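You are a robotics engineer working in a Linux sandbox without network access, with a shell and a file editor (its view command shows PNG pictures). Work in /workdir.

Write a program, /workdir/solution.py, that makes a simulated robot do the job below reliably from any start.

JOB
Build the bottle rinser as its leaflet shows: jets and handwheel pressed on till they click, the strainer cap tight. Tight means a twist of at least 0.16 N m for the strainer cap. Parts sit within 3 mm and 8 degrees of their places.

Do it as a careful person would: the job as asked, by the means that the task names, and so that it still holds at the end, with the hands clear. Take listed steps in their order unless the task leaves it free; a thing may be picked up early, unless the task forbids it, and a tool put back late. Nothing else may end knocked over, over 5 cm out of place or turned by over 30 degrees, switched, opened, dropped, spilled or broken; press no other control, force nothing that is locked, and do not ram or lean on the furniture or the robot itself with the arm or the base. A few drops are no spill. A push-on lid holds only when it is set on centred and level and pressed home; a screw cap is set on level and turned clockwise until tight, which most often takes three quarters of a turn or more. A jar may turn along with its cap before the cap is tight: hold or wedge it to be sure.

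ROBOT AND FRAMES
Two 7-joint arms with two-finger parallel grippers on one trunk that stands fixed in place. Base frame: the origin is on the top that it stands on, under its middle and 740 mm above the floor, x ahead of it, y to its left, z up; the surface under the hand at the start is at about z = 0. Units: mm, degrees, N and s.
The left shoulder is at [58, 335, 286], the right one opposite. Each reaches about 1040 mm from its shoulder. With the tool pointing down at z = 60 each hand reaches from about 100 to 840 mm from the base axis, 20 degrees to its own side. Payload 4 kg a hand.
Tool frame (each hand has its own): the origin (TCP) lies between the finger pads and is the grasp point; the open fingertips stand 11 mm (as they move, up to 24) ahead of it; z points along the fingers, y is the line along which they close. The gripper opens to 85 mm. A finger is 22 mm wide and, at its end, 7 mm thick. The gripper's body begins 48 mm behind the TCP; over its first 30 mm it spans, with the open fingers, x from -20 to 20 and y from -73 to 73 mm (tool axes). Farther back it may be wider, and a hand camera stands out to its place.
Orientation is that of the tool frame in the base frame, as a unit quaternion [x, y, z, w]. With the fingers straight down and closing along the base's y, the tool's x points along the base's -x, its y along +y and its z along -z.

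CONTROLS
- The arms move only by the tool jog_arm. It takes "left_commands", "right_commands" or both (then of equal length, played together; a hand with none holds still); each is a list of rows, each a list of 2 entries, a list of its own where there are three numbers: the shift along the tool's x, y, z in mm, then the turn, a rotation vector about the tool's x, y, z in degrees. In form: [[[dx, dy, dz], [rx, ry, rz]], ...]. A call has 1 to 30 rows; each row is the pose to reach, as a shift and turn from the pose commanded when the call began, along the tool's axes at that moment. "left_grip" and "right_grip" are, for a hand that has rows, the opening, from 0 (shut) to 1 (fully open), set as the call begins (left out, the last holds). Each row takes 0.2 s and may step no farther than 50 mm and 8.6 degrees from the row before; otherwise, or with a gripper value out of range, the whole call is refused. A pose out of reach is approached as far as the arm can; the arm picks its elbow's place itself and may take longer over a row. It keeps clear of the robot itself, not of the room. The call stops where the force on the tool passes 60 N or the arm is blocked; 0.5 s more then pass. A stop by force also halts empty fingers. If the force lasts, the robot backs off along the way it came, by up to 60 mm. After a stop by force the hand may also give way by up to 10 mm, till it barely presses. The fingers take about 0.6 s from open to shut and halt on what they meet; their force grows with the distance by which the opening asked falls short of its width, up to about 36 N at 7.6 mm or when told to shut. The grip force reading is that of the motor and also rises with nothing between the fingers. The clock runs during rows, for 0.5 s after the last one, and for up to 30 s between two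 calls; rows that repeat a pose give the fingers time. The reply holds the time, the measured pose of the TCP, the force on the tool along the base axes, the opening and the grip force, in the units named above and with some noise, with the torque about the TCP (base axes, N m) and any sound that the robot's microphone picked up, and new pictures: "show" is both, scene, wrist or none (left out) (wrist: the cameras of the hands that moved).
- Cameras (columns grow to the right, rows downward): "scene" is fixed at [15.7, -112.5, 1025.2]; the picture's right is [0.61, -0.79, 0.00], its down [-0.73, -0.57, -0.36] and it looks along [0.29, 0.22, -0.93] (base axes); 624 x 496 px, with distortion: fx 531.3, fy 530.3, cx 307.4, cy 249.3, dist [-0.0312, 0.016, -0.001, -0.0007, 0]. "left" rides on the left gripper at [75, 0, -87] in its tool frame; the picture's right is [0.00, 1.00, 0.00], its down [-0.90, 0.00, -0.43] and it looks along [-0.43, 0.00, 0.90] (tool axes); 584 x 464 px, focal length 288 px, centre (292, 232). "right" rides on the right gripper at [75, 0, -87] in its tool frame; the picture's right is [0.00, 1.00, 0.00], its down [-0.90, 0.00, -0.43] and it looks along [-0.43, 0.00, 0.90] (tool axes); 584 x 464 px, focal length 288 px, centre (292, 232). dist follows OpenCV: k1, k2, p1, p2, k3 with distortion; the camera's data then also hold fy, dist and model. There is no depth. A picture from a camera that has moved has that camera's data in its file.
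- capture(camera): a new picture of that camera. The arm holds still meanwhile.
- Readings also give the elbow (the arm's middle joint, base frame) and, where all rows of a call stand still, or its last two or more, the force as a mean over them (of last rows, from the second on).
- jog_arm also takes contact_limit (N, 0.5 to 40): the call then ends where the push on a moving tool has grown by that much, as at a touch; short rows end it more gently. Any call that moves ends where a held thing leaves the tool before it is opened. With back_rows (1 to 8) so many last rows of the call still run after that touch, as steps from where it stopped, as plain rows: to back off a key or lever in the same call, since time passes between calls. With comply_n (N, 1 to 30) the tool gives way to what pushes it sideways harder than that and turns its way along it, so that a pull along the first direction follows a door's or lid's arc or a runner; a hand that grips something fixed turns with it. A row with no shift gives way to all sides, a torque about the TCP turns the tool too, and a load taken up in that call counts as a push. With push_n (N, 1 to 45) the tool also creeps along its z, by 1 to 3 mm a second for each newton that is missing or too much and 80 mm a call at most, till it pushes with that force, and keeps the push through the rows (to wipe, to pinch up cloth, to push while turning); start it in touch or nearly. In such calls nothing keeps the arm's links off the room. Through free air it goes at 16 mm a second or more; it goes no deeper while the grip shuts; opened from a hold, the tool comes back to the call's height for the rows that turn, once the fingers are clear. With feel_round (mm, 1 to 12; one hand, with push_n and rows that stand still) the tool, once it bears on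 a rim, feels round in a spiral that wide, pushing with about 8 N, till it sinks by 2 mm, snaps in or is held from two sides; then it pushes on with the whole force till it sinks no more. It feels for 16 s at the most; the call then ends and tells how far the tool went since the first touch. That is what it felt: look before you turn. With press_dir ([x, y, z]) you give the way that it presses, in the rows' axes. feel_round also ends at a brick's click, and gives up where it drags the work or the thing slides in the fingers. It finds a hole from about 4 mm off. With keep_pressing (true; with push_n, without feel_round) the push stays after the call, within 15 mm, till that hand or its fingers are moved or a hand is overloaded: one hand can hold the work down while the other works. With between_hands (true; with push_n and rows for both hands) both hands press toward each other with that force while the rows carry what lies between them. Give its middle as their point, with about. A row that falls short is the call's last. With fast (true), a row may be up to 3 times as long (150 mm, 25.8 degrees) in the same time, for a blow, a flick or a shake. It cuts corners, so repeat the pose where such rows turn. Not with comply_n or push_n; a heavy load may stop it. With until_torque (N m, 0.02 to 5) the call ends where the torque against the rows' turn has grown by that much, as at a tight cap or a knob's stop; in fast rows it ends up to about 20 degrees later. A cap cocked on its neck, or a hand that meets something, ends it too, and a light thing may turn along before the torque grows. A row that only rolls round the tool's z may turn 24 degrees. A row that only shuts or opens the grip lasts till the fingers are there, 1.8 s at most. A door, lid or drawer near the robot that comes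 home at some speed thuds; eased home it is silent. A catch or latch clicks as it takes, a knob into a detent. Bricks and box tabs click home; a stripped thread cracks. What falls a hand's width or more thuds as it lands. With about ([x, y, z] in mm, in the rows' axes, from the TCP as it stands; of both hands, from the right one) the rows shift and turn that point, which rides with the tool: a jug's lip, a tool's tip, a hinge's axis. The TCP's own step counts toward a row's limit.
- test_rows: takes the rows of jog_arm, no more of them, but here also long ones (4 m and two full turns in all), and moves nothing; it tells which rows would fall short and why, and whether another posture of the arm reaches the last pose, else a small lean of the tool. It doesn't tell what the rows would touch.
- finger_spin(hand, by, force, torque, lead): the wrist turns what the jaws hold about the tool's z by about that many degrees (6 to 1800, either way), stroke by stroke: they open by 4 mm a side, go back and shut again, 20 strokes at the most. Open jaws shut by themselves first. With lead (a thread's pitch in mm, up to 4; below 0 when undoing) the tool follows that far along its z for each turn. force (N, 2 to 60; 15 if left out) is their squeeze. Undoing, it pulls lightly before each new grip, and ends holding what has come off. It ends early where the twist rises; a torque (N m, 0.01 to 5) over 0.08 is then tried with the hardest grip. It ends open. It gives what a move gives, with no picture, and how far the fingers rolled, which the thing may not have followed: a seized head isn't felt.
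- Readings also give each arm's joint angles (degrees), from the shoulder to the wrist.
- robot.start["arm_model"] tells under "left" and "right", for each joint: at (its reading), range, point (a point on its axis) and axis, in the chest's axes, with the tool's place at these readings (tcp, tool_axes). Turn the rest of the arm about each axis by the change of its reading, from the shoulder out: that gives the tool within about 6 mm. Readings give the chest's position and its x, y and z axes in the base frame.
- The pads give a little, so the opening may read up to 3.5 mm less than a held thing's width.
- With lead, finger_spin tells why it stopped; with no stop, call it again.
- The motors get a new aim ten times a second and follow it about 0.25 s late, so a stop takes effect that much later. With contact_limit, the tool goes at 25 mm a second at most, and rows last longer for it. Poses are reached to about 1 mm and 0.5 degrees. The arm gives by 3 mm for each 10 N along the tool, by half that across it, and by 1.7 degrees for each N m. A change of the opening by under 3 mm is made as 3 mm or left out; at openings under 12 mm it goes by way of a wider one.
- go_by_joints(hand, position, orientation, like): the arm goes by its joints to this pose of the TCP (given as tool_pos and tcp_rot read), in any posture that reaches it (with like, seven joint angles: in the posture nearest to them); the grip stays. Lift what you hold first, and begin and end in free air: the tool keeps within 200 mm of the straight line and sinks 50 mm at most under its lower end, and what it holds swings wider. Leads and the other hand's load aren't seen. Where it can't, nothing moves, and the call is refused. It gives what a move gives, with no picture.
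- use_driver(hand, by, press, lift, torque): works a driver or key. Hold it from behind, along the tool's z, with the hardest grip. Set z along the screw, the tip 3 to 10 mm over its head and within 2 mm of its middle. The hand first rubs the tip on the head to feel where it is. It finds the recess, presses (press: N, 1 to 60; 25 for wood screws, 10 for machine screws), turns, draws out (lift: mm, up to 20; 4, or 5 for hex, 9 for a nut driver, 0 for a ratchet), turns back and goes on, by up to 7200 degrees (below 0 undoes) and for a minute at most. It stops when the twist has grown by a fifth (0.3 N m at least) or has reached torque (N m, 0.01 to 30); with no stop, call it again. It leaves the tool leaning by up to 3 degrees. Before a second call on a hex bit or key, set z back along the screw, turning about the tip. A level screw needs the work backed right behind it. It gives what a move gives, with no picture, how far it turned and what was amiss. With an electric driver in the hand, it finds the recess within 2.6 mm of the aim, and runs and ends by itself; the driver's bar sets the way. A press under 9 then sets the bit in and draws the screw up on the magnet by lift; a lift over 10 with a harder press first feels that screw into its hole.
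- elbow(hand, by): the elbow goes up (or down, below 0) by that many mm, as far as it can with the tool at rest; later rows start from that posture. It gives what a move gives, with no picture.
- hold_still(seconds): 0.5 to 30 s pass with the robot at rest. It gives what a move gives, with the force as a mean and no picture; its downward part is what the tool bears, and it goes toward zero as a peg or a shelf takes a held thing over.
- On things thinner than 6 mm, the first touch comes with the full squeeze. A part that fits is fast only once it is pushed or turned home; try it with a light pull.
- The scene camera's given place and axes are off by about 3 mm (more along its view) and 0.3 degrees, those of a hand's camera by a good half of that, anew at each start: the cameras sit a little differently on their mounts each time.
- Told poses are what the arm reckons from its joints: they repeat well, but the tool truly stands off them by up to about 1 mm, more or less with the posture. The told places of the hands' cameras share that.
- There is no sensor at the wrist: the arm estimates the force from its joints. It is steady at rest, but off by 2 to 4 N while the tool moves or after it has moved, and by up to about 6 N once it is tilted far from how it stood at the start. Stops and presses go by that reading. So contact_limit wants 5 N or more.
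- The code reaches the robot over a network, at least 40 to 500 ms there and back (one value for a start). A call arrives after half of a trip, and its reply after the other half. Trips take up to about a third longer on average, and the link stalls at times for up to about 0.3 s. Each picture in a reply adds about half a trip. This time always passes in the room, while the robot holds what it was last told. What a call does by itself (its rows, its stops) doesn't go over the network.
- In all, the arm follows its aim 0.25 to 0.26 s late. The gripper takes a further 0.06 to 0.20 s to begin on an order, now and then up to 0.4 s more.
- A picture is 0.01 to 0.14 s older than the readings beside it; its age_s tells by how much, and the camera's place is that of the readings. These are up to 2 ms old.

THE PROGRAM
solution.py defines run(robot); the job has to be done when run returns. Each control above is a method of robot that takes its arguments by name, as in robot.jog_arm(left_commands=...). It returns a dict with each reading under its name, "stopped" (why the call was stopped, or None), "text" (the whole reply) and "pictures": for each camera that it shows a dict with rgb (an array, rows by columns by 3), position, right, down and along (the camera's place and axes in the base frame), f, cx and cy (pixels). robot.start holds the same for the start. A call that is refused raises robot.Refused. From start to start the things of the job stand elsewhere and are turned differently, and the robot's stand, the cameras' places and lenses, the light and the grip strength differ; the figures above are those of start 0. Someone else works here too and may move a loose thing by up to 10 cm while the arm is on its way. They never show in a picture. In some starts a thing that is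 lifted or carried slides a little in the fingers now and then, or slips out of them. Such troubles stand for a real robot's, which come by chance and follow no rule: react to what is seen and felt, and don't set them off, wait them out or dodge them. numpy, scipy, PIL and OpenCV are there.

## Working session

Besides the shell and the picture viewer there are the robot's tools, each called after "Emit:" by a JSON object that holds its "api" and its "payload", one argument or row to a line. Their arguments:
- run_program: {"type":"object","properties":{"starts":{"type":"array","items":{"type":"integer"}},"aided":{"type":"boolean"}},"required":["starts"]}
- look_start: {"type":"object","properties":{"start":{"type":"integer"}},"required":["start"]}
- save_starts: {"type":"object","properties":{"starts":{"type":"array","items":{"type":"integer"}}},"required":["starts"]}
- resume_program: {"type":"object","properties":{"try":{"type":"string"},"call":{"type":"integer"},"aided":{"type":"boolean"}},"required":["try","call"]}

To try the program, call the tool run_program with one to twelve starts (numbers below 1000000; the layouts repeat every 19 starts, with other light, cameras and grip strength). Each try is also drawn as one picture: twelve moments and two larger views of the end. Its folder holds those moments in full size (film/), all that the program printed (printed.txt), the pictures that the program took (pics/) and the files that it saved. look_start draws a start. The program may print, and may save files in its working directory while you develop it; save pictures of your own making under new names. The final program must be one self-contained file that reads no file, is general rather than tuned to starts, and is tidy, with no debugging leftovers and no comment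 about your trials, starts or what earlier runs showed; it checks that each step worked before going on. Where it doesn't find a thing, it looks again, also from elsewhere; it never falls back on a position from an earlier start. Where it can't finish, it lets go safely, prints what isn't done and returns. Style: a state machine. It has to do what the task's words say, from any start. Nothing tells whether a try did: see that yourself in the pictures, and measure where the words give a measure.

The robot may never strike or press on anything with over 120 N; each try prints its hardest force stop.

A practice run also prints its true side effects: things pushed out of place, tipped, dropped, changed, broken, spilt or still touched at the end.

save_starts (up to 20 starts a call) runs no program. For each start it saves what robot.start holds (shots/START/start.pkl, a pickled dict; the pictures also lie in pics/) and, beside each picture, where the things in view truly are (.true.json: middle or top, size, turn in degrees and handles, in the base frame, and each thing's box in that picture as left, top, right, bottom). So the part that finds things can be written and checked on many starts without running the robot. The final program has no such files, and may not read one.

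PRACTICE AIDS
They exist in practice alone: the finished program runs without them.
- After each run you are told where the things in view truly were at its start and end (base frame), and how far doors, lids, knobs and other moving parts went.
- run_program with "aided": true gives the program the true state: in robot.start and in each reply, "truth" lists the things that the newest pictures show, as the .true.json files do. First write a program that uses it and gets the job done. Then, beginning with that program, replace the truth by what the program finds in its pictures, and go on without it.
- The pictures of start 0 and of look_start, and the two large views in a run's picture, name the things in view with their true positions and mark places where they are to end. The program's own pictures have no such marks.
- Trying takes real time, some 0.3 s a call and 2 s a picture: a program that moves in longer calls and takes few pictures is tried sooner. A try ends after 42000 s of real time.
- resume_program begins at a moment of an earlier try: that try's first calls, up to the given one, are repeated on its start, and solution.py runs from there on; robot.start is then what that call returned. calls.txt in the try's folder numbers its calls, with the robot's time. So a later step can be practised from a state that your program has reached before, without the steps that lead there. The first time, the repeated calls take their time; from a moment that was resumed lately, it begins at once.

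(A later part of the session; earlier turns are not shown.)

```bash
cd /workdir; cat src/d_world.py
```

```text
# ---------------------------------------------------------------- the bench

class Terrain:
    """A height map of the bench."""

    CELL = 2.0
    CORNER = np.array([-200.0, -900.0])
    CELLS = (550, 900)
    PLACES = np.moveaxis(np.indices(CELLS), 0, -1) * CELL + CORNER

    def __init__(self, heights=0.0, parts=()):
        self.heights = np.full(self.CELLS, heights, np.float32)
        self.grown = {}
        for part in parts:
            self.add_points(part.at(part.shape.skin))

    @classmethod
    def cells(cls, points):
        index = ((np.asarray(points)[..., :2] - cls.CORNER) / cls.CELL + 0.5).astype(int)
        return np.clip(index[..., 0], 0, cls.CELLS[0] - 1), np.clip(index[..., 1], 0, cls.CELLS[1] - 1)

    @classmethod
    def local(cls, thing):
        """The cells' places in the frame of an upright thing."""
        return (cls.PLACES - thing.pos[:2]) @ thing.rot[:2, :2]

    def add_points(self, points):
        np.maximum.at(self.heights, self.cells(points), points[:, 2].astype(np.float32))

    def add_block(self, thing, low, high):
        """A block in a thing's frame, from its low corner (x, y) to its high one (x, y, z)."""
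        x, y = np.meshgrid(np.arange(low[0], high[0] + 0.1), np.arange(low[1], high[1] + 0.1))
        self.add_points(thing.at(np.stack([x.ravel(), y.ravel(), np.full(x.size, high[2])], 1)))

    def widened(self, radius):
        """The map of the greatest heights within a radius."""
        if radius not in self.grown:
            size = 2 * int(round(radius / self.CELL)) + 1
            self.grown[radius] = cv2.dilate(self.heights, cv2.getStructuringElement(cv2.MORPH_ELLIPSE, (size, size)))
        return self.grown[radius]

    def height(self, points, radius=0):
        return self.widened(radius)[self.cells(points)]

    def gaps(self, thing):
        """The least and the most that a part may float over what lies under it, if it is placed to within 4 mm."""
        skin = thing.at(thing.shape.skin[::9])
        under = self.height(skin + 4.0 * heading(np.arange(0.0, 360.0, 60.0))[:, None])
        gaps = np.percentile(skin[:, 2] - under, 3, axis=1)
        return gaps.min(), gaps.max()

    def hides(self, points, eye):
        path = points + unit(eye - points) * np.array([5.0, 10.0, 17.0, 26.0])[:, None, None]
        return (path[..., 2] < self.height(path)).any(0)

    def meet(self, view, pixel, lift):
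        """Where a pixel's ray first comes within lift of the ground."""
        path = view.on_level(pixel, np.arange(140.0, -1.0, -2.0)[:, None])
        return path[np.argmax(path[:, 2] <= self.height(path) + lift)]


COUNTS = {"jet": 4, "seal": 4, "handwheel": 1, "cap": 1, "cone": 4, "strainer": 1}
FOUND = {"jet": 0.33, "seal": 0.4, "handwheel": 0.36, "cap": 0.45, "cone": 0.48, "strainer": 0.42}
SURE = {"jet": 0.48, "seal": 0.6, "handwheel": 0.5, "cap": 0.62, "cone": 0.68, "strainer": 0.62}


class Bench:
    """What is known of the bench: the fixed things, the loose parts and the fitted ones."""

    def __init__(self, shoulders):
        self.board = self.base = self.leaflet = self.cloth = None
        self.loose, self.fitted, self.refuted = [], {}, []
        self.stands = np.zeros(Terrain.CELLS)
        for centre, radius, top in [(shoulder[:2], 48, 340) for shoulder in shoulders] + [((12, 0), 62, 105)]:
            self.stands[np.linalg.norm(Terrain.PLACES - centre, axis=2) < radius] = top
        self.barred = self.stands > 0
        unexplored = np.maximum(140, 1.39 * (Terrain.PLACES[..., 0] - 440))
        self.fixed = np.maximum(self.stands, unexplored)
        # The level below which a part may lie that hasn't been seen.
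        self.unseen = 100.0

    def furnish(self, board, base, leaflet, cloth):
        self.board, self.base, self.leaflet, self.cloth = board, base, leaflet, cloth
        ground = Terrain(np.maximum(self.stands, 135 * cloth))
        ground.add_block(board, (-130, -350), (130, 350, 0))
        ground.add_block(board, (83, -306), (113, -110, RACK_Z - BOARD_Z))
        ground.add_block(base, (-82, -113), (82, 113, 0))
        ground.add_block(base, (82, -95), (104, -81, -5))
        ground.add_block(base, STEM_PLACE[:2] - 11, STEM_PLACE + (11, 11, 0))
        for post, place in SHAPES["base"].posts:
            ground.add_points(base.at(post.skin + place))
        behind, along = np.moveaxis(Terrain.local(leaflet), 2, 0)
        slope = np.where((behind > -1) & (np.abs(along) < 213), 5 + 1.39 * behind, 0)
        self.fixed = np.maximum(ground.heights, np.where(behind > 230, 900, slope))
        self.barred = (self.stands > 0) | cloth | (slope > 18) | (behind > 200)

    def refit_edges(self, views):
        """Places the board and the leaflet as near pictures show them, since an arm errs a little with its posture."""
        board, leaflet = (fit(thing, views, (1.5, 1.5, 0.05, 0.01, 0.01, 0.3), (5, 4, 3, 2), others=self.parts())
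                          for thing in (self.board, self.leaflet))
        self.furnish(board, self.base, leaflet, self.cloth)

    def parts(self, without=None):
        return [part for part in self.loose + list(self.fitted.values()) if part is not without]

    def terrain(self, without=None):
        return Terrain(self.fixed, self.parts(without))

    def lacking(self, kind):
        return COUNTS[kind] - sum(part.kind == kind for part in self.parts())

    def update(self, views, near=None):
        """Measures anew the loose parts that the pictures show, and seeks those that are lacking."""
        ground = Terrain(self.fixed, self.fitted.values())
        doubtful = []
        for part in list(self.loose):
            seeing = best_views(views, part.centre, 4)
            if len(seeing) < 2 or (near is not None and np.linalg.norm(part.centre - near) > 130):
                continue
            again = settle(part, seeing, ground, neighbours(part, self.parts(part)))
            if again.score > FOUND[part.kind]:
                part.pos, part.rot, part.score = again.pos, again.rot, again.score
            else:
                self.refuted.append(part)
            if again.score < SURE[part.kind]:
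                self.loose.remove(part)
                doubtful += [part] * (again.score > FOUND[part.kind])
        for kind in COUNTS:
            if self.lacking(kind):
                options = [part for part in doubtful if part.kind == kind]
                options += find_parts(kind, self.lacking(kind), views, ground, self.barred, self.parts())
                for part in sorted(options, key=self.belief, reverse=True):
                    if self.lacking(kind) and not any(overlaps(part, other) for other in self.parts()):
                        self.adopt(part, doubtful)
        self.unseen = 42.0

    def belief(self, part):
        """A part's score, less for an odd stance, a far place, or a place that a close look has refuted."""
        refuted = sum(old.kind == part.kind and overlaps(old, part) for old in self.refuted)
        odd = part.kind != "jet" and part.axis[2] < 0.9 and abs(part.axis[2]) > 0.15
        far = (np.abs((part.centre - self.board.pos) @ self.board.rot)[:2] > (270, 470)).any()
        return part.score * 0.7 ** refuted * 0.85 ** (int(odd) + int(far))

    def adopt(self, part, earlier):
        """Adds a loose part; one that lies where an earlier one lay carries on that one's record."""
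        for old in earlier:
            if old is not part and old.kind == part.kind and overlaps(old, part):
                old.pos, old.rot, old.score = part.pos, part.rot, part.score
                part = old
        self.loose.append(part)

    def free_spots(self, near, side):
        """Two roomy places, on the board or beside it, where a hand can put a part down."""
        heights = self.terrain().heights
        x, y = np.moveaxis(Terrain.PLACES, 2, 0)
        room = sum(ndimage.distance_transform_edt((np.abs(heights - level) < 1) & ~self.barred) for level in (0, BOARD_Z))
        merit = np.minimum(room * Terrain.CELL, 75) - 0.06 * np.hypot(x - near[0], y - near[1])
        merit[(x < 170) | (x > 470) | (side * y < -40) | (side * y > 440) | (np.hypot(x - 60, side * y - 335) < 190)] = -99
        spots = []
        for _ in range(2):
            cell = np.unravel_index(merit.argmax(), merit.shape)
            spots.append(np.append(Terrain.PLACES[cell], heights[cell]))
            merit[np.hypot(x - x[cell], y - y[cell]) < 70] = -99
        return spots


# ---------------------------------------------------------------- finding things

def stances(kind):
    """Directions that a loose part's axis may have."""
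    rings = {"jet": [(0, 1), (15, 8), (30, 16), (45, 24), (60, 30), (73, 36), (84, 40), (95, 48), (107, 36), (120, 24),
                     (140, 16), (160, 8)],
             "strainer": [(0, 1), (35, 8), (65, 12), (90, 16)],
             "seal": [(0, 1), (30, 8), (55, 10), (85, 8)],
             "cone": [(0, 1), (27, 8), (58, 12), (90, 12), (120, 10), (150, 8), (180, 1)]}
    rings = rings.get(kind, [(0, 1), (25, 6), (60, 12), (90, 16), (120, 12), (155, 6), (180, 1)])
    return np.concatenate([np.sin(np.radians(tilt)) * heading(np.arange(count) * 360.0 / count)
                           + np.cos(np.radians(tilt)) * UP for tilt, count in rings])


def slide(thing, view, radius):
    """Shifts a thing on its level, by up to radius, to where it matches a picture best."""
    points, tangents, weights, spots, colours = thing.outline(view.pos)
    if ((points - view.pos) @ view.rot[:, 2]).min() < 40:
        return thing
    uv = view.project(points)
    du, dv = unit(view.project(points + 0.1 * tangents) - uv).T
    middle = view.project(thing.centre)
    reach = int(radius * view.f / ((thing.centre - view.pos) @ view.rot[:, 2])) + 2
    low = np.floor(uv.min(0)).astype(int) - 2
    width, height = np.ceil(uv.max(0)).astype(int) + 3 - low
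    window = np.float32([[1, 0, reach - low[0]], [0, 1, reach - low[1]]])

    def match(image, pixels, values):
        pattern = np.zeros((height, width) + image.shape[2:], np.float32)
        col, row = (np.round(pixels).astype(int) - low).clip(0, (width - 1, height - 1)).T
        np.add.at(pattern, (row, col), values)
        patch = cv2.warpAffine(image, window, (width + 2 * reach, height + 2 * reach), flags=cv2.INTER_NEAREST)
        return cv2.matchTemplate(patch, pattern, cv2.TM_CCORR)

    doubled = np.stack([dv * dv - du * du, -2 * du * dv], 1) * (weights / weights.sum())[:, None]
    merit = cv2.GaussianBlur(match(view.grain(thing.kind), uv, doubled), (0, 0), 0.7)
    if len(spots):
        merit *= sum(match(view.colour(name), view.project(spots[colours == name]), 1.0 / len(spots))
                     for name in set(colours)) ** 2
    _, best, _, where = cv2.minMaxLoc(merit)
    found = thing.shifted(view.on_level(middle + where - reach, thing.centre[2]) - thing.centre)
    found.score = best
    return found


def agreement(thing, view, others=(), margin=2.0):
    """How well a picture bears a thing out (0 to 1), and the share of the thing that it shows."""
    _, uv, normals, weights, share = view.trace(thing, others, margin)
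    if len(uv) < 8:
        return 0.0, 0.0
    doubled = np.stack([normals[:, 0] ** 2 - normals[:, 1] ** 2, 2 * normals[:, 0] * normals[:, 1]], 1)
    along = np.sum(sample(view.grain(thing.kind), uv[None])[0] * doubled, 1)
    score = max(0.0, float(along @ weights / weights.sum()))
    spots, colours = thing.outline(view.pos)[3:]
    shown = view.shows(spots, margin)
    for other in others:
        shown &= ~other.hides(spots, view.pos)
    for name in set(colours[shown]):
        score *= float(sample(view.colour(name), view.project(spots[shown & (colours == name)])[None]).mean())
    return score, share


def judge(thing, views, others=(), least=2):
    """Sets a thing's score from the pictures that show enough of it, the better ones counting more."""
    scores = [score for score, share in (agreement(thing, view, others) for view in views) if share > 0.3]
    scores = sorted(scores + [0.0] * (least - len(scores)), reverse=True)
    thing.score = float(np.average(scores, weights=0.6 ** np.arange(len(scores))))
    return thing


def by_score(thing):
    return thing.score


def neighbours(thing, parts):
    return [part for part in parts if np.linalg.norm((part.centre - thing.centre)[:2]) < 100]


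def best_views(views, point, count, size=20.0):
    """The pictures that show a place whole, nearest and steepest first."""
    around = point + size * heading(np.arange(0.0, 360.0, 60.0))
    showing = [view for view in views if view.shows(around).all() and angle(view.pos - point, UP) < 58]
    return sorted(showing, key=lambda v: np.linalg.norm(v.pos - point) ** 2 / (v.pos[2] - point[2]))[:count]


def settle(thing, views, ground, others=()):
    """Fits a part to the pictures. It is taken to stand upright where that suits them nearly as well."""
    others = [ground, *others]
    ray = (views[0].pos - thing.centre) / (views[0].pos[2] - thing.centre[2])
    thing = max((judge(thing.shifted(rise * ray), views, others) for rise in (0, -4, 4, -8, 8)), key=by_score)
    options = [thing, thing.flipped()] if thing.kind == "cap" else [thing]
    thing = max((judge(fit(option, views, (5, 5, 5, 15, 15, 15), (4, 3, 3, 2, 2, 1.5), others=others), views, others)
                 for option in options), key=by_score)
    if thing.kind in ("seal", "strainer") and thing.axis[2] < 0:
        thing = judge(thing.flipped(), views, others)
    foot = ground.height(thing.centre + 7.0 * heading(np.arange(0.0, 360.0, 45.0)))
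    if thing.kind == "jet" or thing.axis[2] < 0.8 or np.ptp(foot) > 1:
        return thing
    upright = Thing(thing.kind, (*thing.centre[:2], foot[0]), np.eye(3))
    upright = judge(fit(upright, views, (5, 5, 0.3, 0.01, 0.01, 0.01), (4, 3, 2, 1.5), others=others), views, others)
    return upright if upright.score > 0.92 * thing.score else thing


def cue(kind, view):
    """A map of where a picture hints at a part of a kind, and the size in pixels of such a hint."""
    size = (9.0 if kind == "jet" else 1.4 * SHAPES[kind].radius) * view.f / view.pos[2]
    if ("cue", kind) not in view.cache:
        strength = {"seal": lambda: view.colour("blue"),
                    "handwheel": lambda: view.colour("red"),
                    "jet": lambda: view.colour("orange"),
                    "cap": lambda: 0.5 * view.colour("dark") * view.colour("grey"),
                    "cone": lambda: 1.5 * np.linalg.norm(view.grain(kind), axis=2) * view.colour("white"),
                    "strainer": lambda: np.linalg.norm(view.grain(kind), axis=2) * view.colour("pale")}[kind]()
        view.cache["cue", kind] = cv2.GaussianBlur(strength, (0, 0), 0.5 * size)
    return view.cache["cue", kind], size


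def hints(kind, view, ground, barred):
    """The places and pixels at which a picture hints at a part of a kind."""
    strength, size = cue(kind, view)
    peaks = (strength == ndimage.maximum_filter(strength, int(size) + 3)) & (strength > 0.22)
    found = []
    for pixel in np.argwhere(peaks)[:200, ::-1]:
        point = ground.meet(view, pixel, 12.0)
        if (angle(view.pos - point, UP) < 52 and not barred[Terrain.cells(point)] and view.shows(point[None], 6.0)[0]
                and all(np.linalg.norm(point - other) > 8 for other, _ in found)):
            found.append((point, pixel))
    return found


def jet_guesses(view, pixel, views, ground):
    """Poses of a jet whose orange tip shows at a pixel; the other pictures tell the tip's height."""
    path = view.on_level(pixel, np.arange(4.0, 135.0, 2.0)[:, None])
    seen = np.array([other.shows(path) for other in views])
    orange = np.array([sample(cue("jet", other)[0], other.project(path)[None])[0] for other in views])
    tip = path[np.argmax((seen * (orange - 0.15)).sum(0))]
    jets = [Thing("jet", tip - 72.0 * axis, frame(axis)) for axis in stances("jet")]
    return [jet for jet in jets if rests(jet, ground, 5.0)]


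def guesses(kind, view, pixel, ground):
    """Poses, over all stances, of a part that rests on the ground where a pixel looks."""
    shape = SHAPES[kind]
    floor = float(ground.height(ground.meet(view, pixel, 12.0)))
    depths = [(axis, -((shape.skin[::7] - shape.middle) @ frame(axis)[2]).min()) for axis in stances(kind)]
    return [Thing.about(kind, view.on_level(pixel, floor + depth), axis) for axis, depth in depths]


def overlaps(a, b):
    """Whether two parts would take up the same room."""
    if a.kind == b.kind == "jet":
        return min(np.linalg.norm(a.at((0, 0, z)) - b.at((0, 0, z))) for z in (13, 40, 73)) < 9
    if a.kind != b.kind and "cone" in (a.kind, b.kind):
        return np.linalg.norm(a.centre - b.centre) < 6
    cores = [np.linspace(t.at((0, 0, 8)), t.at((0, 0, 73)), 14) if t.kind == "jet" else t.centre[None] for t in (a, b)]
    apart = np.linalg.norm(cores[0][:, None] - cores[1], axis=2).min()
    return apart < 0.6 * sum(6 if t.kind == "jet" else min(t.shape.radius, t.shape.height) for t in (a, b))


def rests(part, ground, slack=0.0):
    """Whether a part lies on the ground, or is a jet that stands in a hole."""
    stands_in_hole = part.kind == "jet" and part.axis[2] > 0.95
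    least, most = ground.gaps(part)
    return most > -5 - slack - 11 * stands_in_hole and least < 12 + slack


def find_parts(kind, wanted, views, ground, barred, known):
    """Parts of a kind that the pictures show, other than the known ones; upright ones are sought first."""
    found, seeds = [], []

    def explained(view, point):
        parts = [part for part in known if part.kind != "cone" or kind == "cone"]
        parts += [part for part in found if part.score > SURE[kind]]
        return any(part.hides((point + (point - view.pos) * (part.kind == kind))[None], view.pos)[0] for part in parts)

    hinted = [(view, point, pixel) for view in views for point, pixel in hints(kind, view, ground, barred)]
    for view, point, pixel in sorted(hinted, key=lambda seed: np.linalg.norm(seed[0].pos - seed[1])):
        if sum(np.linalg.norm(point - other) < 14 for _, other, _ in seeds) < 2 and not explained(view, point):
            options = jet_guesses(view, pixel, views, ground) if kind == "jet" else guesses(kind, view, pixel, ground)
            seeds.append((view, point, options))
    radius = {"jet": 4.0, "cone": 24.0}.get(kind, 12.0)
    for upright in (True, False):
        leads = [(view, point, sorted((slide(guess, view, radius) for guess in options
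                                       if (guess.axis[2] > 0.99) == upright), key=by_score, reverse=True)[:3])
                 for view, point, options in seeds if not explained(view, point)]
        leads = sorted((lead for lead in leads if lead[2]), key=lambda lead: -lead[2][0].score)
        for view, point, options in leads[:12 if upright else 30]:
            if sum(part.score > SURE[kind] for part in found) >= wanted:
                return found
            if explained(view, point):
                continue
            options = [settle(guess, [view] + [v for v in best_views(views, guess.centre, 4) if v is not view][:3],
                              ground) for guess in options if guess.score > 0.18]
            options = [part for part in options if part.score > FOUND[kind] and rests(part, ground)
                       and not any(overlaps(part, other) and other.score > part.score for other in found)]
            if options:
                part = max(options, key=by_score)
                found = [other for other in found if not overlaps(part, other)] + [part]
    return found


def colour_votes(views, name, level):
    """For each cell of the bench, the share of the pictures showing it in which it has a colour."""
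    cells = Terrain.PLACES[::2, ::2].reshape(-1, 2)
    points = np.column_stack([cells, np.full(len(cells), level)])
    votes, counts = np.zeros(len(points)), np.zeros(len(points))
    for view in views:
        shown = np.linalg.norm(points - view.pos, axis=1) < 1.7 * view.pos[2]
        shown[shown] = view.shows(points[shown], 8.0)
        col, row = np.round(view.project(points[shown])).astype(int).T
        votes[shown] += view.colour(name)[row, col]
        counts[shown] += 1
    share = (votes / np.maximum(counts, 1)).reshape(Terrain.CELLS[0] // 2, -1)
    return np.kron(share, np.ones((2, 2)))


def find_board(views, yellow):
    labels, count = ndimage.label(yellow)
    if not count:
        return None
    patch = labels == np.argmax(np.bincount(labels[yellow]))
    centre, size, degrees = cv2.minAreaRect(Terrain.PLACES[patch].astype(np.float32))
    if abs(max(size) - 700) > 40 or abs(min(size) - 260) > 40:
        return None
    yaw = (degrees + (90 if size[0] > size[1] else 0) + 90) % 180 - 90
    board = Thing("board", (*centre, BOARD_Z), turn(UP, yaw))
    return fit(board, views, (10, 10, 0.05, 0.01, 0.01, 3), (8, 6, 4, 3, 2))


def find_base(views, board, yellow, shape):
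    depth = ndimage.distance_transform_edt(~yellow & (np.abs(Terrain.local(board)) < (130, 350)).all(2))
    centre = np.append(Terrain.PLACES[depth > 0.9 * depth.max()].mean(0), PLATE_Z)
    seeing = best_views(views, centre, 4, 70.0)
    if not seeing:
        return None
    options = [slide(Thing("base", centre, turn(UP, yaw) @ board.rot, shape), seeing[0], 30.0)
               for yaw in np.arange(0.0, 360.0, 3.0)]
    base = fit(max(options, key=by_score), seeing, (10, 10, 0.5, 0.01, 0.01, 5), (5, 4, 3, 3, 2))
    return base if judge(base, seeing).score > 0.2 else None


def find_leaflet(views, board):
    """The leaflet leans back beyond the board; its lower edge is placed first, then its sides."""

    def contrast(leaflet, points, inward):
        total = []
        for view in views:
            inner, outer = leaflet.at(points + inward), leaflet.at(points - inward)
            shown = view.shows(inner, 6.0) & (np.linalg.norm(inner - view.pos, axis=1) < 450)
            if shown.any():
                pair = np.stack([view.project(inner[shown]), view.project(outer[shown])])
                total += list(np.clip(-np.diff(sample(view.log, pair)[..., 1], axis=0)[0], -0.4, 0.4))
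        return np.sum(total) / (len(total) + 5)

    def best(options, points, inward):
        return max(options, key=lambda leaflet: contrast(leaflet, points, inward))

    views = [view for view in views if view.shows(board.at([(190, y, 0) for y in range(-200, 201, 50)])).sum() > 1]
    lower, inward = np.array([(0, y, 2.0) for y in range(-140, 141, 20)]), np.array([2.5, 0, 1.5])
    leaflet = best([Thing("leaflet", board.at((x, 0, -BOARD_Z)), turn(UP, yaw) @ board.rot)
                    for x in range(140, 270, 3) for yaw in range(-8, 9)], lower, inward)
    if contrast(leaflet, lower, inward) < 0.05:
        return None
    ends = np.array([(0.723 * z, y, z + 2) for z in range(5, 120, 12) for y in (-210, 210)])
    leaflet = best([leaflet.shifted(y * leaflet.rot[:, 1]) for y in range(-180, 181, 3)], ends, ends * (0, -3 / 210, 0))
    return fit(leaflet, views, (3, 3, 0.1, 0.01, 0.01, 1), (2, 2, 1.5))


def find_furniture(views, assembly):
    """The board, the base, the leaflet and the cells under the cloth; None if one of the three isn't seen."""
    yellow = ndimage.binary_opening(colour_votes(views, "yellow", BOARD_Z) > 0.45, iterations=2)
    board = find_board(views, yellow)
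    base = board and find_base(views, board, yellow, assembly)
    leaflet = base and find_leaflet(views, board)
    cloth = ndimage.binary_opening(colour_votes(views, "blue", 45.0) > 0.4, iterations=14)
    return leaflet and (board, base, leaflet, ndimage.binary_dilation(cloth, iterations=8))


def held_pose(held, view, others, give):
    """Fits a held part (tool frame) to a picture; it may have slid and swung between the pads.

    One picture tells little of depth, so slides are taken to go downward. Of a squat part it tells little of a swing.
    give is how far the part may be expected to have been pushed up between the pads.
    """
    pos, rot = view.tool_pos, view.tool_rot
    down = unit(-rot[2] * (1, 0, 1))
    ways = np.stack([np.cross((0.0, 1.0, 0.0), down), (0.0, 1.0, 0.0), down], 1)
    pads = np.array([0.0, 0.0, finger_reach(SPECS[held.kind].width) - 8.0])
    squat = held.kind in ("cap", "handwheel", "seal")

    def fitted(guess, depth, swing):
        slack = (2.0, 0.5, depth, 0.7, swing, 0.7)
        return judge(fit(guess, [view], slack, (5, 4, 3, 2, 2, 1.5), rot @ ways, others, 1.0), [view], others, least=1)

    def sought(swings):
        guesses = [held.moved(pads - spin @ pads + ways @ (aside, 0, drop), spin).moved(pos, rot)
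                   for spin in turn((0.0, 1.0, 0.0), swings) for drop in range(-6, 13, 3) for aside in (0, -2.5, 2.5)]
        guesses.sort(key=lambda guess: -agreement(guess, view, others, 1.0)[0])
        return max((fitted(guess, 1.0, 0.3 if len(swings) == 1 else 3.0) for guess in guesses[:4]), key=by_score)

    best = fitted(held.moved(pos, rot), 0.15 + give, 0.2 if squat else 2.0)
    for swings, gain in ((np.zeros(1), 1.15), (np.arange(-30.0, 31.0, 6.0), 1.6 if squat else 1.15)):
        if best.score < 0.8 * max(held.score, SURE[held.kind]):
            best = max(best, sought(swings), key=lambda option: option.score * (gain if option is best else 1.0))
    found = best.seen_from(pos, rot)
    found.score = best.score
    return found


def seated_pose(home, rise, views, others):
    """Fits a part that was left on its seat, up to rise over its home and maybe askew."""
    options = [home.shifted(level * UP) for level in np.arange(0.0, rise + 3.0, 3.0)]
    options += [Thing.about(home.kind, home.centre + (rise - 3) * UP + 3 * way, unit(UP + 0.3 * way))
                for way in heading(np.arange(0.0, 360.0, 60.0))]
    options = sorted((judge(option, views, others) for option in options), key=by_score, reverse=True)[:4]
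    return max((judge(fit(option, views, (3, 3, 3, 8, 8, 8), (4, 3, 3, 2, 2, 1.5), others=others), views, others)
                for option in options), key=by_score)
```

```bash
cd /workdir; cat src/b_shapes.py src/c_vision.py
```

```text
# ---------------------------------------------------------------- shapes

class Lathe:
    """A body of revolution about z.

    A profile row is (radius, height, weight of the edge there, colour of the face that follows),
    going round counterclockwise.
    """

    def __init__(self, profile):
        self.rz = np.array([row[:2] for row in profile], float)
        self.edge_weights = [row[2] for row in profile]
        self.colours = [row[3] for row in profile]
        self.radius, self.height = self.rz.max(0)
        self.middle = np.array([0.0, 0.0, self.height / 2])
        solid = np.zeros((int(self.height * 4) + 9, int(self.radius * 4) + 9), np.uint8)
        cv2.fillPoly(solid, [np.round(self.rz * 4 + 4).astype(np.int32)], 1)
        solid[:, :4] = solid[:, 4:5]
        self.solid = cv2.erode(solid, np.ones((3, 3), np.uint8)) > 0
        self.skin = self.faces(1.2)[0]
        self.seen = {}

    def sides(self):
        for a, b, colour in zip(self.rz, np.roll(self.rz, -1, 0), self.colours):
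            if a[0] + b[0] > 0:
                yield a, b, unit((b[1] - a[1], a[0] - b[0])), colour

    @staticmethod
    def circle(r, z, step):
        count = max(8, 4 * int(np.ceil(np.pi * r / 2 / step)))
        spokes = heading(np.arange(count) * 360.0 / count)
        return r * spokes + z * UP, spokes

    def faces(self, step):
        points, normals, colours = [], [], []
        for a, b, normal, colour in self.sides():
            count = int(np.ceil(np.linalg.norm(b - a) / step))
            for r, z in a + (np.arange(count)[:, None] + 0.5) / count * (b - a):
                ring, spokes = self.circle(r, z, step)
                points.append(ring)
                normals.append(normal[0] * spokes + normal[1] * UP)
                colours += [colour] * len(ring)
        return np.concatenate(points), np.concatenate(normals), np.array(colours)

    def visible(self, points, eye):
        reach = np.arange(1.0, np.hypot(2 * self.radius, self.height), 1.0)
        path = points[:, None] + unit(eye - points)[:, None] * reach[:, None]
        row = np.clip(np.round(path[..., 2] * 4 + 4).astype(int), 0, self.solid.shape[0] - 1)
        col = np.clip(np.round(np.hypot(path[..., 0], path[..., 1]) * 4 + 4).astype(int), 0, self.solid.shape[1] - 1)
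        return ~self.solid[row, col].any(1)

    def trace(self, eye):
        """The edges and coloured faces that an eye in the x-z plane sees."""
        step = 2.5
        points, tangents, weights = [], [], []
        for (r, z), weight in zip(self.rz, self.edge_weights):
            if weight:
                ring, spokes = self.circle(r, z, min(step, r / 3))
                points.append(ring)
                tangents.append(np.cross(UP, spokes))
                weights.append(np.full(len(ring), weight))
        for a, b, normal, _ in self.sides():
            count = int(round(np.linalg.norm(b - a) / step))
            if normal[0] < 0.1 or not count:
                continue
            r, z = (a + (np.arange(count)[:, None] + 0.5) / count * (b - a)).T
            cosine = (r - normal[1] * (eye[2] - z) / normal[0]) / max(eye[0], 1e-6)
            keep = np.abs(cosine) < 1
            for sign in (-1, 1):
                spokes = heading(sign * np.degrees(np.arccos(cosine[keep])))
                points.append(r[keep, None] * spokes + z[keep, None] * UP)
                tangents.append(normal[0] * UP - normal[1] * spokes)
                weights.append(np.ones(len(spokes)))
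        points, tangents, weights = map(np.concatenate, (points, tangents, weights))
        keep = self.visible(points, eye)
        spots, normals, colours = self.faces(4.0)
        facing = np.sum(normals * unit(eye - spots), 1)
        shown = (facing > 0.4) & (colours != "")
        shown[shown] = self.visible(spots[shown], eye)
        return points[keep], tangents[keep], weights[keep], spots[shown], colours[shown]

    def outline(self, eye):
        """Edge points, their tangents and weights, then face points and their colours."""
        offset = eye - self.middle
        key = int(round(angle(offset, UP) / 2)), int(round(6 * np.log(np.linalg.norm(offset))))
        if key not in self.seen:
            tilt = np.radians(2.0 * key[0])
            self.seen[key] = self.trace(self.middle + np.exp(key[1] / 6) * np.array([np.sin(tilt), 0, np.cos(tilt)]))
        points, tangents, weights, spots, colours = self.seen[key]
        spin = frame(UP, eye).T
        return points @ spin, tangents @ spin, weights, spots @ spin, colours


class Wire:
    """A shape made of straight edges, with bodies of revolution standing on it."""

    def __init__(self, corners, step, posts=()):
        corners = np.array(corners, float)
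        points, tangents = [], []
        for a, b in zip(corners, np.roll(corners, -1, 0)):
            count = int(np.linalg.norm(b - a) / step)
            points.append(a + (np.arange(count)[:, None] + 0.5) / count * (b - a))
            tangents.append(np.tile(unit(b - a), (count, 1)))
        self.corners, self.posts = corners, posts
        self.points, self.tangents = np.concatenate(points), np.concatenate(tangents)
        self.middle = corners.mean(0)

    def outline(self, eye):
        found = [(self.points, self.tangents, np.full(len(self.points), 0.5 if self.posts else 1.0))]
        for post, place in self.posts:
            points, tangents, weights = post.outline(eye - place)[:3]
            found.append((points + place, tangents, weights))
        return tuple(map(np.concatenate, zip(*found))) + (np.zeros((0, 3)), np.array([]))


def rectangle(dx, dy, z=0.0):
    return [(-dx, -dy, z), (dx, -dy, z), (dx, dy, z), (-dx, dy, z)]


# The base's frame lies in the middle of its plate's top, the board's in the middle of its top.
PLATE_Z, RACK_Z, BOARD_Z = 38.0, 28.0, 12.0
BOSS = Lathe([(0, 0, 0, ""), (9, 0, 0.5, ""), (9, 11.7, 0.5, ""), (8, 12.2, 0, ""), (4.1, 12.2, 1, ""), (4.1, 2, 0, ""),
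              (0, 2, 0, "")])
HOUSING = Lathe([(0, 0, 0, ""), (19.1, 0, 0.5, ""), (19.1, 11.5, 0.5, ""), (12.7, 12, 0, ""), (12.7, 21.4, 0.7, ""),
                 (12, 22.4, 0, ""), (10.2, 22.4, 0.7, ""), (10.2, 4, 0, ""), (0, 4, 0, "")])
STEM = Lathe([(0, 0, 0, ""), (3.5, 0, 0.5, ""), (3.5, 9.7, 1, ""), (0, 9.7, 0, "")])
BOSS_PLACES = [np.array([x, y, 0.0]) for x in (43.1, -43.1) for y in (71.0, -15.2)]
HOUSING_PLACE = np.array([45.0, -88.0, 0.0])
STEM_PLACE = np.array([-43.0, -88.0, 10.0])


def base_shape(fitted=()):
    """The base with parts (shape, place) fitted on it; each stands in for what it covers."""
    bare = [(BOSS, place) for place in BOSS_PLACES] + [(HOUSING, HOUSING_PLACE), (STEM, STEM_PLACE)]
    posts = {tuple(place[:2]): (shape, place) for shape, place in [*bare, *fitted]}
    return Wire(rectangle(82, 113, -1.5), 4.0, list(posts.values()))


SHAPES = {
    "strainer": Lathe([(5.6, 0, 1, "pale"), (9, 0, 1, ""), (9, 3.7, 0.5, ""), (8.6, 3.7, 0, "dim"), (8.6, 30.3, 0, ""),
                       (9, 30.3, 0.5, ""), (9, 34, 1, "pale"), (5.6, 34, 1, "dim")]),
    "cap": Lathe([(13.5, 0, 1, ""), (17.2, 0, 1, "dark"), (17.2, 26, 0.7, ""), (15.3, 28, 0.4, "plain"), (0, 28, 0, ""),
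                  (0, 24, 0, "dark"), (13.5, 24, 0, "dark")]),
    "handwheel": Lathe([(3.5, 0, 0.3, "red"), (9.5, 0, 0.6, "red"), (9.5, 10, 0, "red"), (17.3, 10, 1, "red"),
                        (17.3, 22, 1, "red"), (0, 22, 0, ""), (0, 11, 0, ""), (3.5, 11, 0, "")]),
    "seal": Lathe([(9, 0, 0.3, "blue"), (16.7, 0, 1, "blue"), (17.05, 9, 1, "blue"), (9, 9, 0.7, "blue")]),
    "cone": Lathe([(9.2, 0, 0.3, "white"), (17.3, 0, 0.7, "white"), (26, 12.5, 0.2, "white"), (26, 28, 1, "white"),
                   (23, 28, 1, "white"), (23, 14, 0, "white"), (15.5, 5, 0, "white"), (9.2, 5, 0.7, "")]),
    "jet": Lathe([(0, 0, 0, ""), (3.6, 0, 0.3, ""), (3.6, 11, 0, "grey"), (12, 11, 1, "grey"), (12, 14, 0.7, "grey"),
                  (9.5, 15.5, 0, "grey"), (6.5, 15.5, 0, "grey"), (6.5, 67, 1, "orange"), (6.9, 74.5, 0, "orange"),
                  (2.6, 80, 0.7, ""), (0, 80, 0, "")]),
    "base": base_shape(),
    "board": Wire(rectangle(130, 350), 10.0),
    "leaflet": Wire([(0, -210, 2), (188, -210, 262), (188, 210, 262), (0, 210, 2)], 8.0),
}


class Thing:
    """A shape at a pose."""

    def __init__(self, kind, pos, rot, shape=None):
        self.kind, self.shape = kind, shape or SHAPES[kind]
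        self.pos, self.rot = np.array(pos, float), np.array(rot, float)
        self.score, self.setbacks = 0.0, 0

    @classmethod
    def about(cls, kind, centre, axis):
        return cls(kind, centre - SHAPES[kind].middle[2] * axis, frame(axis))

    @property
    def axis(self):
        return self.rot[:, 2]

    @property
    def centre(self):
        return self.at(self.shape.middle)

    def at(self, local):
        return self.pos + np.asarray(local, float) @ self.rot.T

    def moved(self, pos, rot):
        return Thing(self.kind, pos + rot @ self.pos, rot @ self.rot, self.shape)

    def seen_from(self, pos, rot):
        return self.moved(-pos @ rot, rot.T)

    def shifted(self, shift):
        return Thing(self.kind, self.pos + shift, self.rot, self.shape)

    def flipped(self):
        return Thing.about(self.kind, self.centre, -self.axis)

    def hides(self, points, eye):
        """Which points a part hides from an eye, taking it as a row of balls."""
        height = self.shape.height
        radius = 8.0 if self.kind == "jet" else self.shape.radius + 1
        heights = np.linspace(min(radius, height / 2), max(height - radius, height / 2), int(height / radius) + 1)
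        balls = self.pos + heights[:, None] * self.axis
        return (segment_distance(balls[:, None], eye, points) < radius).any(0)

    def outline(self, eye):
        points, tangents, weights, spots, colours = self.shape.outline((eye - self.pos) @ self.rot)
        return self.at(points), tangents @ self.rot.T, weights, self.at(spots), colours


def finger_reach(width):
    """How far the fingertips stand ahead of the TCP at an opening."""
    return np.sqrt(57.5 ** 2 - (width / 2 - 5.7) ** 2) - 33.0


def finger_boxes(width, opened=None):
    """Boxes (low and high corner, tool frame) round pads, fingers and links, from one opening to a wider one."""
    opened = opened or width
    tip, inner, outer = finger_reach(width), width / 2, opened / 2
    boxes = [((-11, inner, tip - 37.5), (11, outer + 7.5, tip)),
             ((-8, outer + 7.5, tip - 37.5), (8, outer + 13.5, tip - 6)),
             ((-15, inner, tip - 48), (15, outer + 22, tip - 37.5)),
             ((-19, min(inner, 10), -50), (19, outer + 36, tip - 45)),
             ((-20, 0, -98), (20, max(68, outer + 32), -50))]
    boxes += [((lo[0], -hi[1], lo[2]), (hi[0], -lo[1], hi[2])) for lo, hi in boxes]
    return np.array(boxes, float)


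WRIST_BOXES = np.array([((-35, -35, -200), (35, 35, -98)), ((-57, -19, -123), (-30, 19, -84)),
                        ((60, -16, -118), (97, 16, -82)), ((35, -46, -172), (82, 46, -143))], float)


# ---------------------------------------------------------------- seeing

# Mixes of the logarithms of red, green and blue in which the edges of each kind show best.
PLAIN_MIX = np.array([(0.33, 0.33, 0.33), (0.3, 0.3, -0.6), (0.6, -0.6, 0.0)], np.float32)
MIXES = {"seal": np.array([(0.07, 0.07, 0.07), (-0.7, 0.0, 0.7), (0.0, 0.0, 0.0)], np.float32),
         "handwheel": np.array([(0.07, 0.07, 0.07), (0.8, -0.8, 0.0), (0.0, 0.0, 0.0)], np.float32),
         "board": np.array([(0.0, 0.0, 0.0), (0.4, 0.4, -0.8), (0.0, 0.0, 0.0)], np.float32)}


def sample(image, uv):
    uv = np.asarray(uv, np.float32)
    flat = uv.reshape(-1, uv.shape[-2], 2)
    values = cv2.remap(image, flat[..., 0], flat[..., 1], cv2.INTER_LINEAR, borderMode=cv2.BORDER_REPLICATE)
    return values.reshape(uv.shape[:-1] + image.shape[2:])


def square(size):
    return np.ones((size, size), np.uint8)


class View:
    """One picture of a hand's camera.

    mount is that camera's shared correction (shift and turn); balls (x, y, z, radius) stand for the robot's body.
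    """

    def __init__(self, picture, mount, tool_pos, tool_rot, width, balls=()):
        rgb = np.asarray(picture["rgb"], np.float32)[..., :3]
        self.log = cv2.GaussianBlur(np.log(rgb + 12.0), (0, 0), 0.7)
        self.size = np.array(rgb.shape[1::-1])
        self.f, self.principal = picture["f"], np.array([picture["cx"], picture["cy"]]) - 0.5
        self.told_pos = np.array(picture["position"], float)
        self.told_rot = Rotation.from_matrix(np.stack([picture[k] for k in ("right", "down", "along")], 1)).as_matrix()
        self.mount, self.tool_pos, self.tool_rot = mount, tool_pos, tool_rot
        self.boxes = finger_boxes(width)
        self.cache = {}
        self.refresh()
        self.free_depth = np.full(rgb.shape[:2], 5000, np.uint16)
        for ball in sorted(balls, key=lambda ball: -(ball[:3] - self.pos) @ self.rot[:, 2]):
            ray = ball[:3] - self.pos
            rim = ball[:3] + ball[3] * heading(np.arange(0.0, 360.0, 30.0)) @ frame(unit(ray)).T
            if ((rim - self.pos) @ self.rot[:, 2]).min() > 20:
                cv2.fillConvexPoly(self.free_depth, self.project(rim).astype(np.int32), int(np.linalg.norm(ray)))

    def refresh(self):
        self.pos = self.told_pos + self.told_rot @ self.mount[:3]
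        self.rot = self.told_rot @ Rotation.from_rotvec(self.mount[3:]).as_matrix()

    def project(self, points):
        local = (points - self.pos) @ self.rot
        return self.principal + self.f * local[..., :2] / np.maximum(local[..., 2:], 1e-3)

    def rays(self, uv):
        flat = (np.asarray(uv, float) - self.principal) / self.f
        return np.concatenate([flat, np.ones_like(flat[..., :1])], -1) @ self.rot.T

    def on_level(self, uv, z):
        """Where pixels' rays meet a level; far away for those that don't."""
        rays = self.rays(uv)
        return self.pos + rays * ((self.pos[2] - z) / np.maximum(-rays[..., 2:], 1e-3))

    def shows(self, points, margin=2.0):
        """Which points lie in the picture and not behind the gripper or the robot's body."""
        uv = self.project(points)
        col, row = uv.clip(0, self.size - 1).astype(int).T
        eye = (self.pos - self.tool_pos) @ self.tool_rot
        slope = 1.0 / ((points - self.pos) @ self.tool_rot + 1e-9)[:, None]
        low, high = (self.boxes[:, 0] - margin - eye) * slope, (self.boxes[:, 1] + margin - eye) * slope
        enter, leave = np.minimum(low, high).max(2), np.maximum(low, high).min(2)
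        hidden = ((enter < leave) & (enter < 1) & (leave > 0)).any(1)
        hidden |= self.free_depth[row, col] < np.linalg.norm(points - self.pos, axis=1)
        return ~hidden & (uv > 2).all(1) & (uv < self.size - 3).all(1)

    def colour(self, name):
        """A map, from 0 to 1, of where the picture has a colour."""
        if name not in self.cache:
            red, green, blue = np.moveaxis(self.log, 2, 0)
            light = self.log.mean(2)
            tint = np.maximum(np.abs(red - green) * 1.3, np.abs((red + green) / 2 - blue))
            usual = np.percentile(light[::8, ::8], 70)
            lead = {"blue": lambda: blue - red - 0.45,
                    "red": lambda: np.minimum(red - green - 0.5, 0.6 * (red - green) - (green - blue) - 0.1),
                    "orange": lambda: np.minimum(red - green - 0.33, green - blue - 0.3 * (red - green)),
                    "yellow": lambda: np.minimum(green - blue - 0.42, 0.36 - (red - green)),
                    "dark": lambda: usual - 0.45 - light,
                    "plain": lambda: np.minimum(np.minimum(usual - 0.2 - light, 0.5 - tint),
                                                0.2 - cv2.morphologyEx(light, cv2.MORPH_GRADIENT, square(3))),
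                    "pale": lambda: np.minimum(0.5 - tint, light - cv2.erode(light, square(11)) - 0.25),
                    "dim": lambda: cv2.dilate(light, square(25)) - light - 0.2,
                    "grey": lambda: np.minimum(0.55 - tint, usual + 0.2 - light),
                    "white": lambda: np.minimum(0.5 - tint, light - usual + 0.7)}[name]()
            self.cache[name] = np.clip(0.5 + lead / 0.2, 0, 1).astype(np.float32)
        return self.cache[name]

    def grain(self, kind):
        """The edges' directions as doubled angles, in vectors whose length tends to 1 for a clear edge."""
        key = "grain", kind in MIXES and kind
        if key not in self.cache:
            mixed = self.log @ MIXES.get(kind, PLAIN_MIX).T
            du, dv = (cv2.Sobel(mixed, cv2.CV_32F, *order, scale=0.125) for order in ((1, 0), (0, 1)))
            uu, vv, uv = (du * du).sum(2), (dv * dv).sum(2), (du * dv).sum(2)
            self.cache[key] = np.dstack([uu - vv, 2 * uv]) / (uu + vv + 0.03 ** 2)[..., None]
        return self.cache[key]

    def trace(self, thing, others=(), margin=2.0):
        """A thing's edges in the picture (points, pixels, normals, weights), and the share of them that shows."""
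        points, tangents, weights = thing.outline(self.pos)[:3]
        keep = self.shows(points, margin)
        for other in others:
            keep &= ~other.hides(points, self.pos)
        points, tangents = points[keep], tangents[keep]
        uv = self.project(points)
        normals = unit(self.project(points + 0.1 * tangents) - uv)[:, ::-1] * (1, -1)
        return points, uv, normals, weights[keep], weights[keep].sum() / max(weights.sum(), 1e-6)

    def edges(self, kind, uv, normals, reach):
        """Seeks an edge along each normal: its distance in pixels, and how clear it is."""
        steps = np.arange(-reach - 1.0, reach + 1.1, 0.5)
        lines = uv[:, None] + steps[:, None] * normals[:, None]
        across = normals[:, None, ::-1] * (1, -1)
        profile = sum(sample(self.log, lines + shift * across) for shift in (-1, 0, 1)) / 3
        profile = profile @ MIXES.get(kind, PLAIN_MIX).T
        slope = np.linalg.norm(profile[:, 2:] - profile[:, :-2], axis=2)
        before, here, after = slope[:, :-2], slope[:, 1:-1], slope[:, 2:]
        merit = ((here >= before) & (here > after)) * np.sqrt(here) * np.exp(-0.8 * (steps[2:-2] / reach) ** 2)
        rows, best = np.arange(len(uv)), merit.argmax(1)
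        before, here, after = before[rows, best], here[rows, best], after[rows, best]
        offset = steps[2:-2][best] + 0.25 * (before - after) / np.minimum(before - 2 * here + after, -1e-6)
        found = merit[rows, best] > 0
        return offset * found, found * here ** 2 / (here ** 2 + 0.03 ** 2)


def fit(thing, views, slack, reaches=(4, 3, 2, 2, 1.5), axes=np.eye(3), others=(), margin=2.0, calibrate=False):
    """Moves a thing till its edges lie on those of the pictures.

    slack is how far it may be expected to shift along and turn about the given axes (mm, degrees).
    With calibrate, the mount of the pictures' camera is corrected as well.
    """
    thing = thing.shifted(0.0)
    scale = np.array([1, 1, 1] + [np.pi / 180] * 3)
    prior = 1.0 / np.concatenate([np.array(slack) * scale, np.array([2, 2, 3, 0.25, 0.25, 0.25]) * scale]) ** 2
    count = 12 if calibrate else 6
    moved = np.zeros(12)
    for reach in reaches:
        rows, misses, trust = [], [], []
        for view in views:
            points, uv, normals, weights, _ = view.trace(thing, others, margin)
            if len(points) < 8:
                continue
            offset, clear = view.edges(thing.kind, uv, normals, reach)
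            local = (points - view.pos) @ view.rot
            lean = -np.sum(normals * local[:, :2], 1, keepdims=True) / local[:, 2:]
            pull = np.hstack([normals, lean]) * view.f / local[:, 2:]
            world = pull @ view.rot.T
            rows.append(np.hstack([world @ axes, np.cross(points - thing.centre, world) @ axes,
                                   -pull, -np.cross(local, pull)])[:, :count])
            misses.append(offset)
            trust.append(weights * clear)
        if not rows:
            break
        rows, misses, trust = map(np.concatenate, (rows, misses, trust))
        if calibrate:
            moved[6:] = views[0].mount
        step = np.zeros(count)
        for spread in (reach, reach / 2, reach / 3):
            weighted = rows.T * trust / (1 + ((misses - rows @ step) / spread) ** 2) ** 2
            step = np.linalg.solve(weighted @ rows + np.diag(prior[:count]),
                                   weighted @ misses - (prior * moved)[:count])
        moved[:count] += step
        spin = Rotation.from_rotvec(axes @ step[3:6]).as_matrix()
        centre = thing.centre
        thing.pos, thing.rot = centre + axes @ step[:3] + spin @ (thing.pos - centre), spin @ thing.rot
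        if calibrate:
            views[0].mount += step[6:]
            for view in views:
                view.refresh()
    return thing
```

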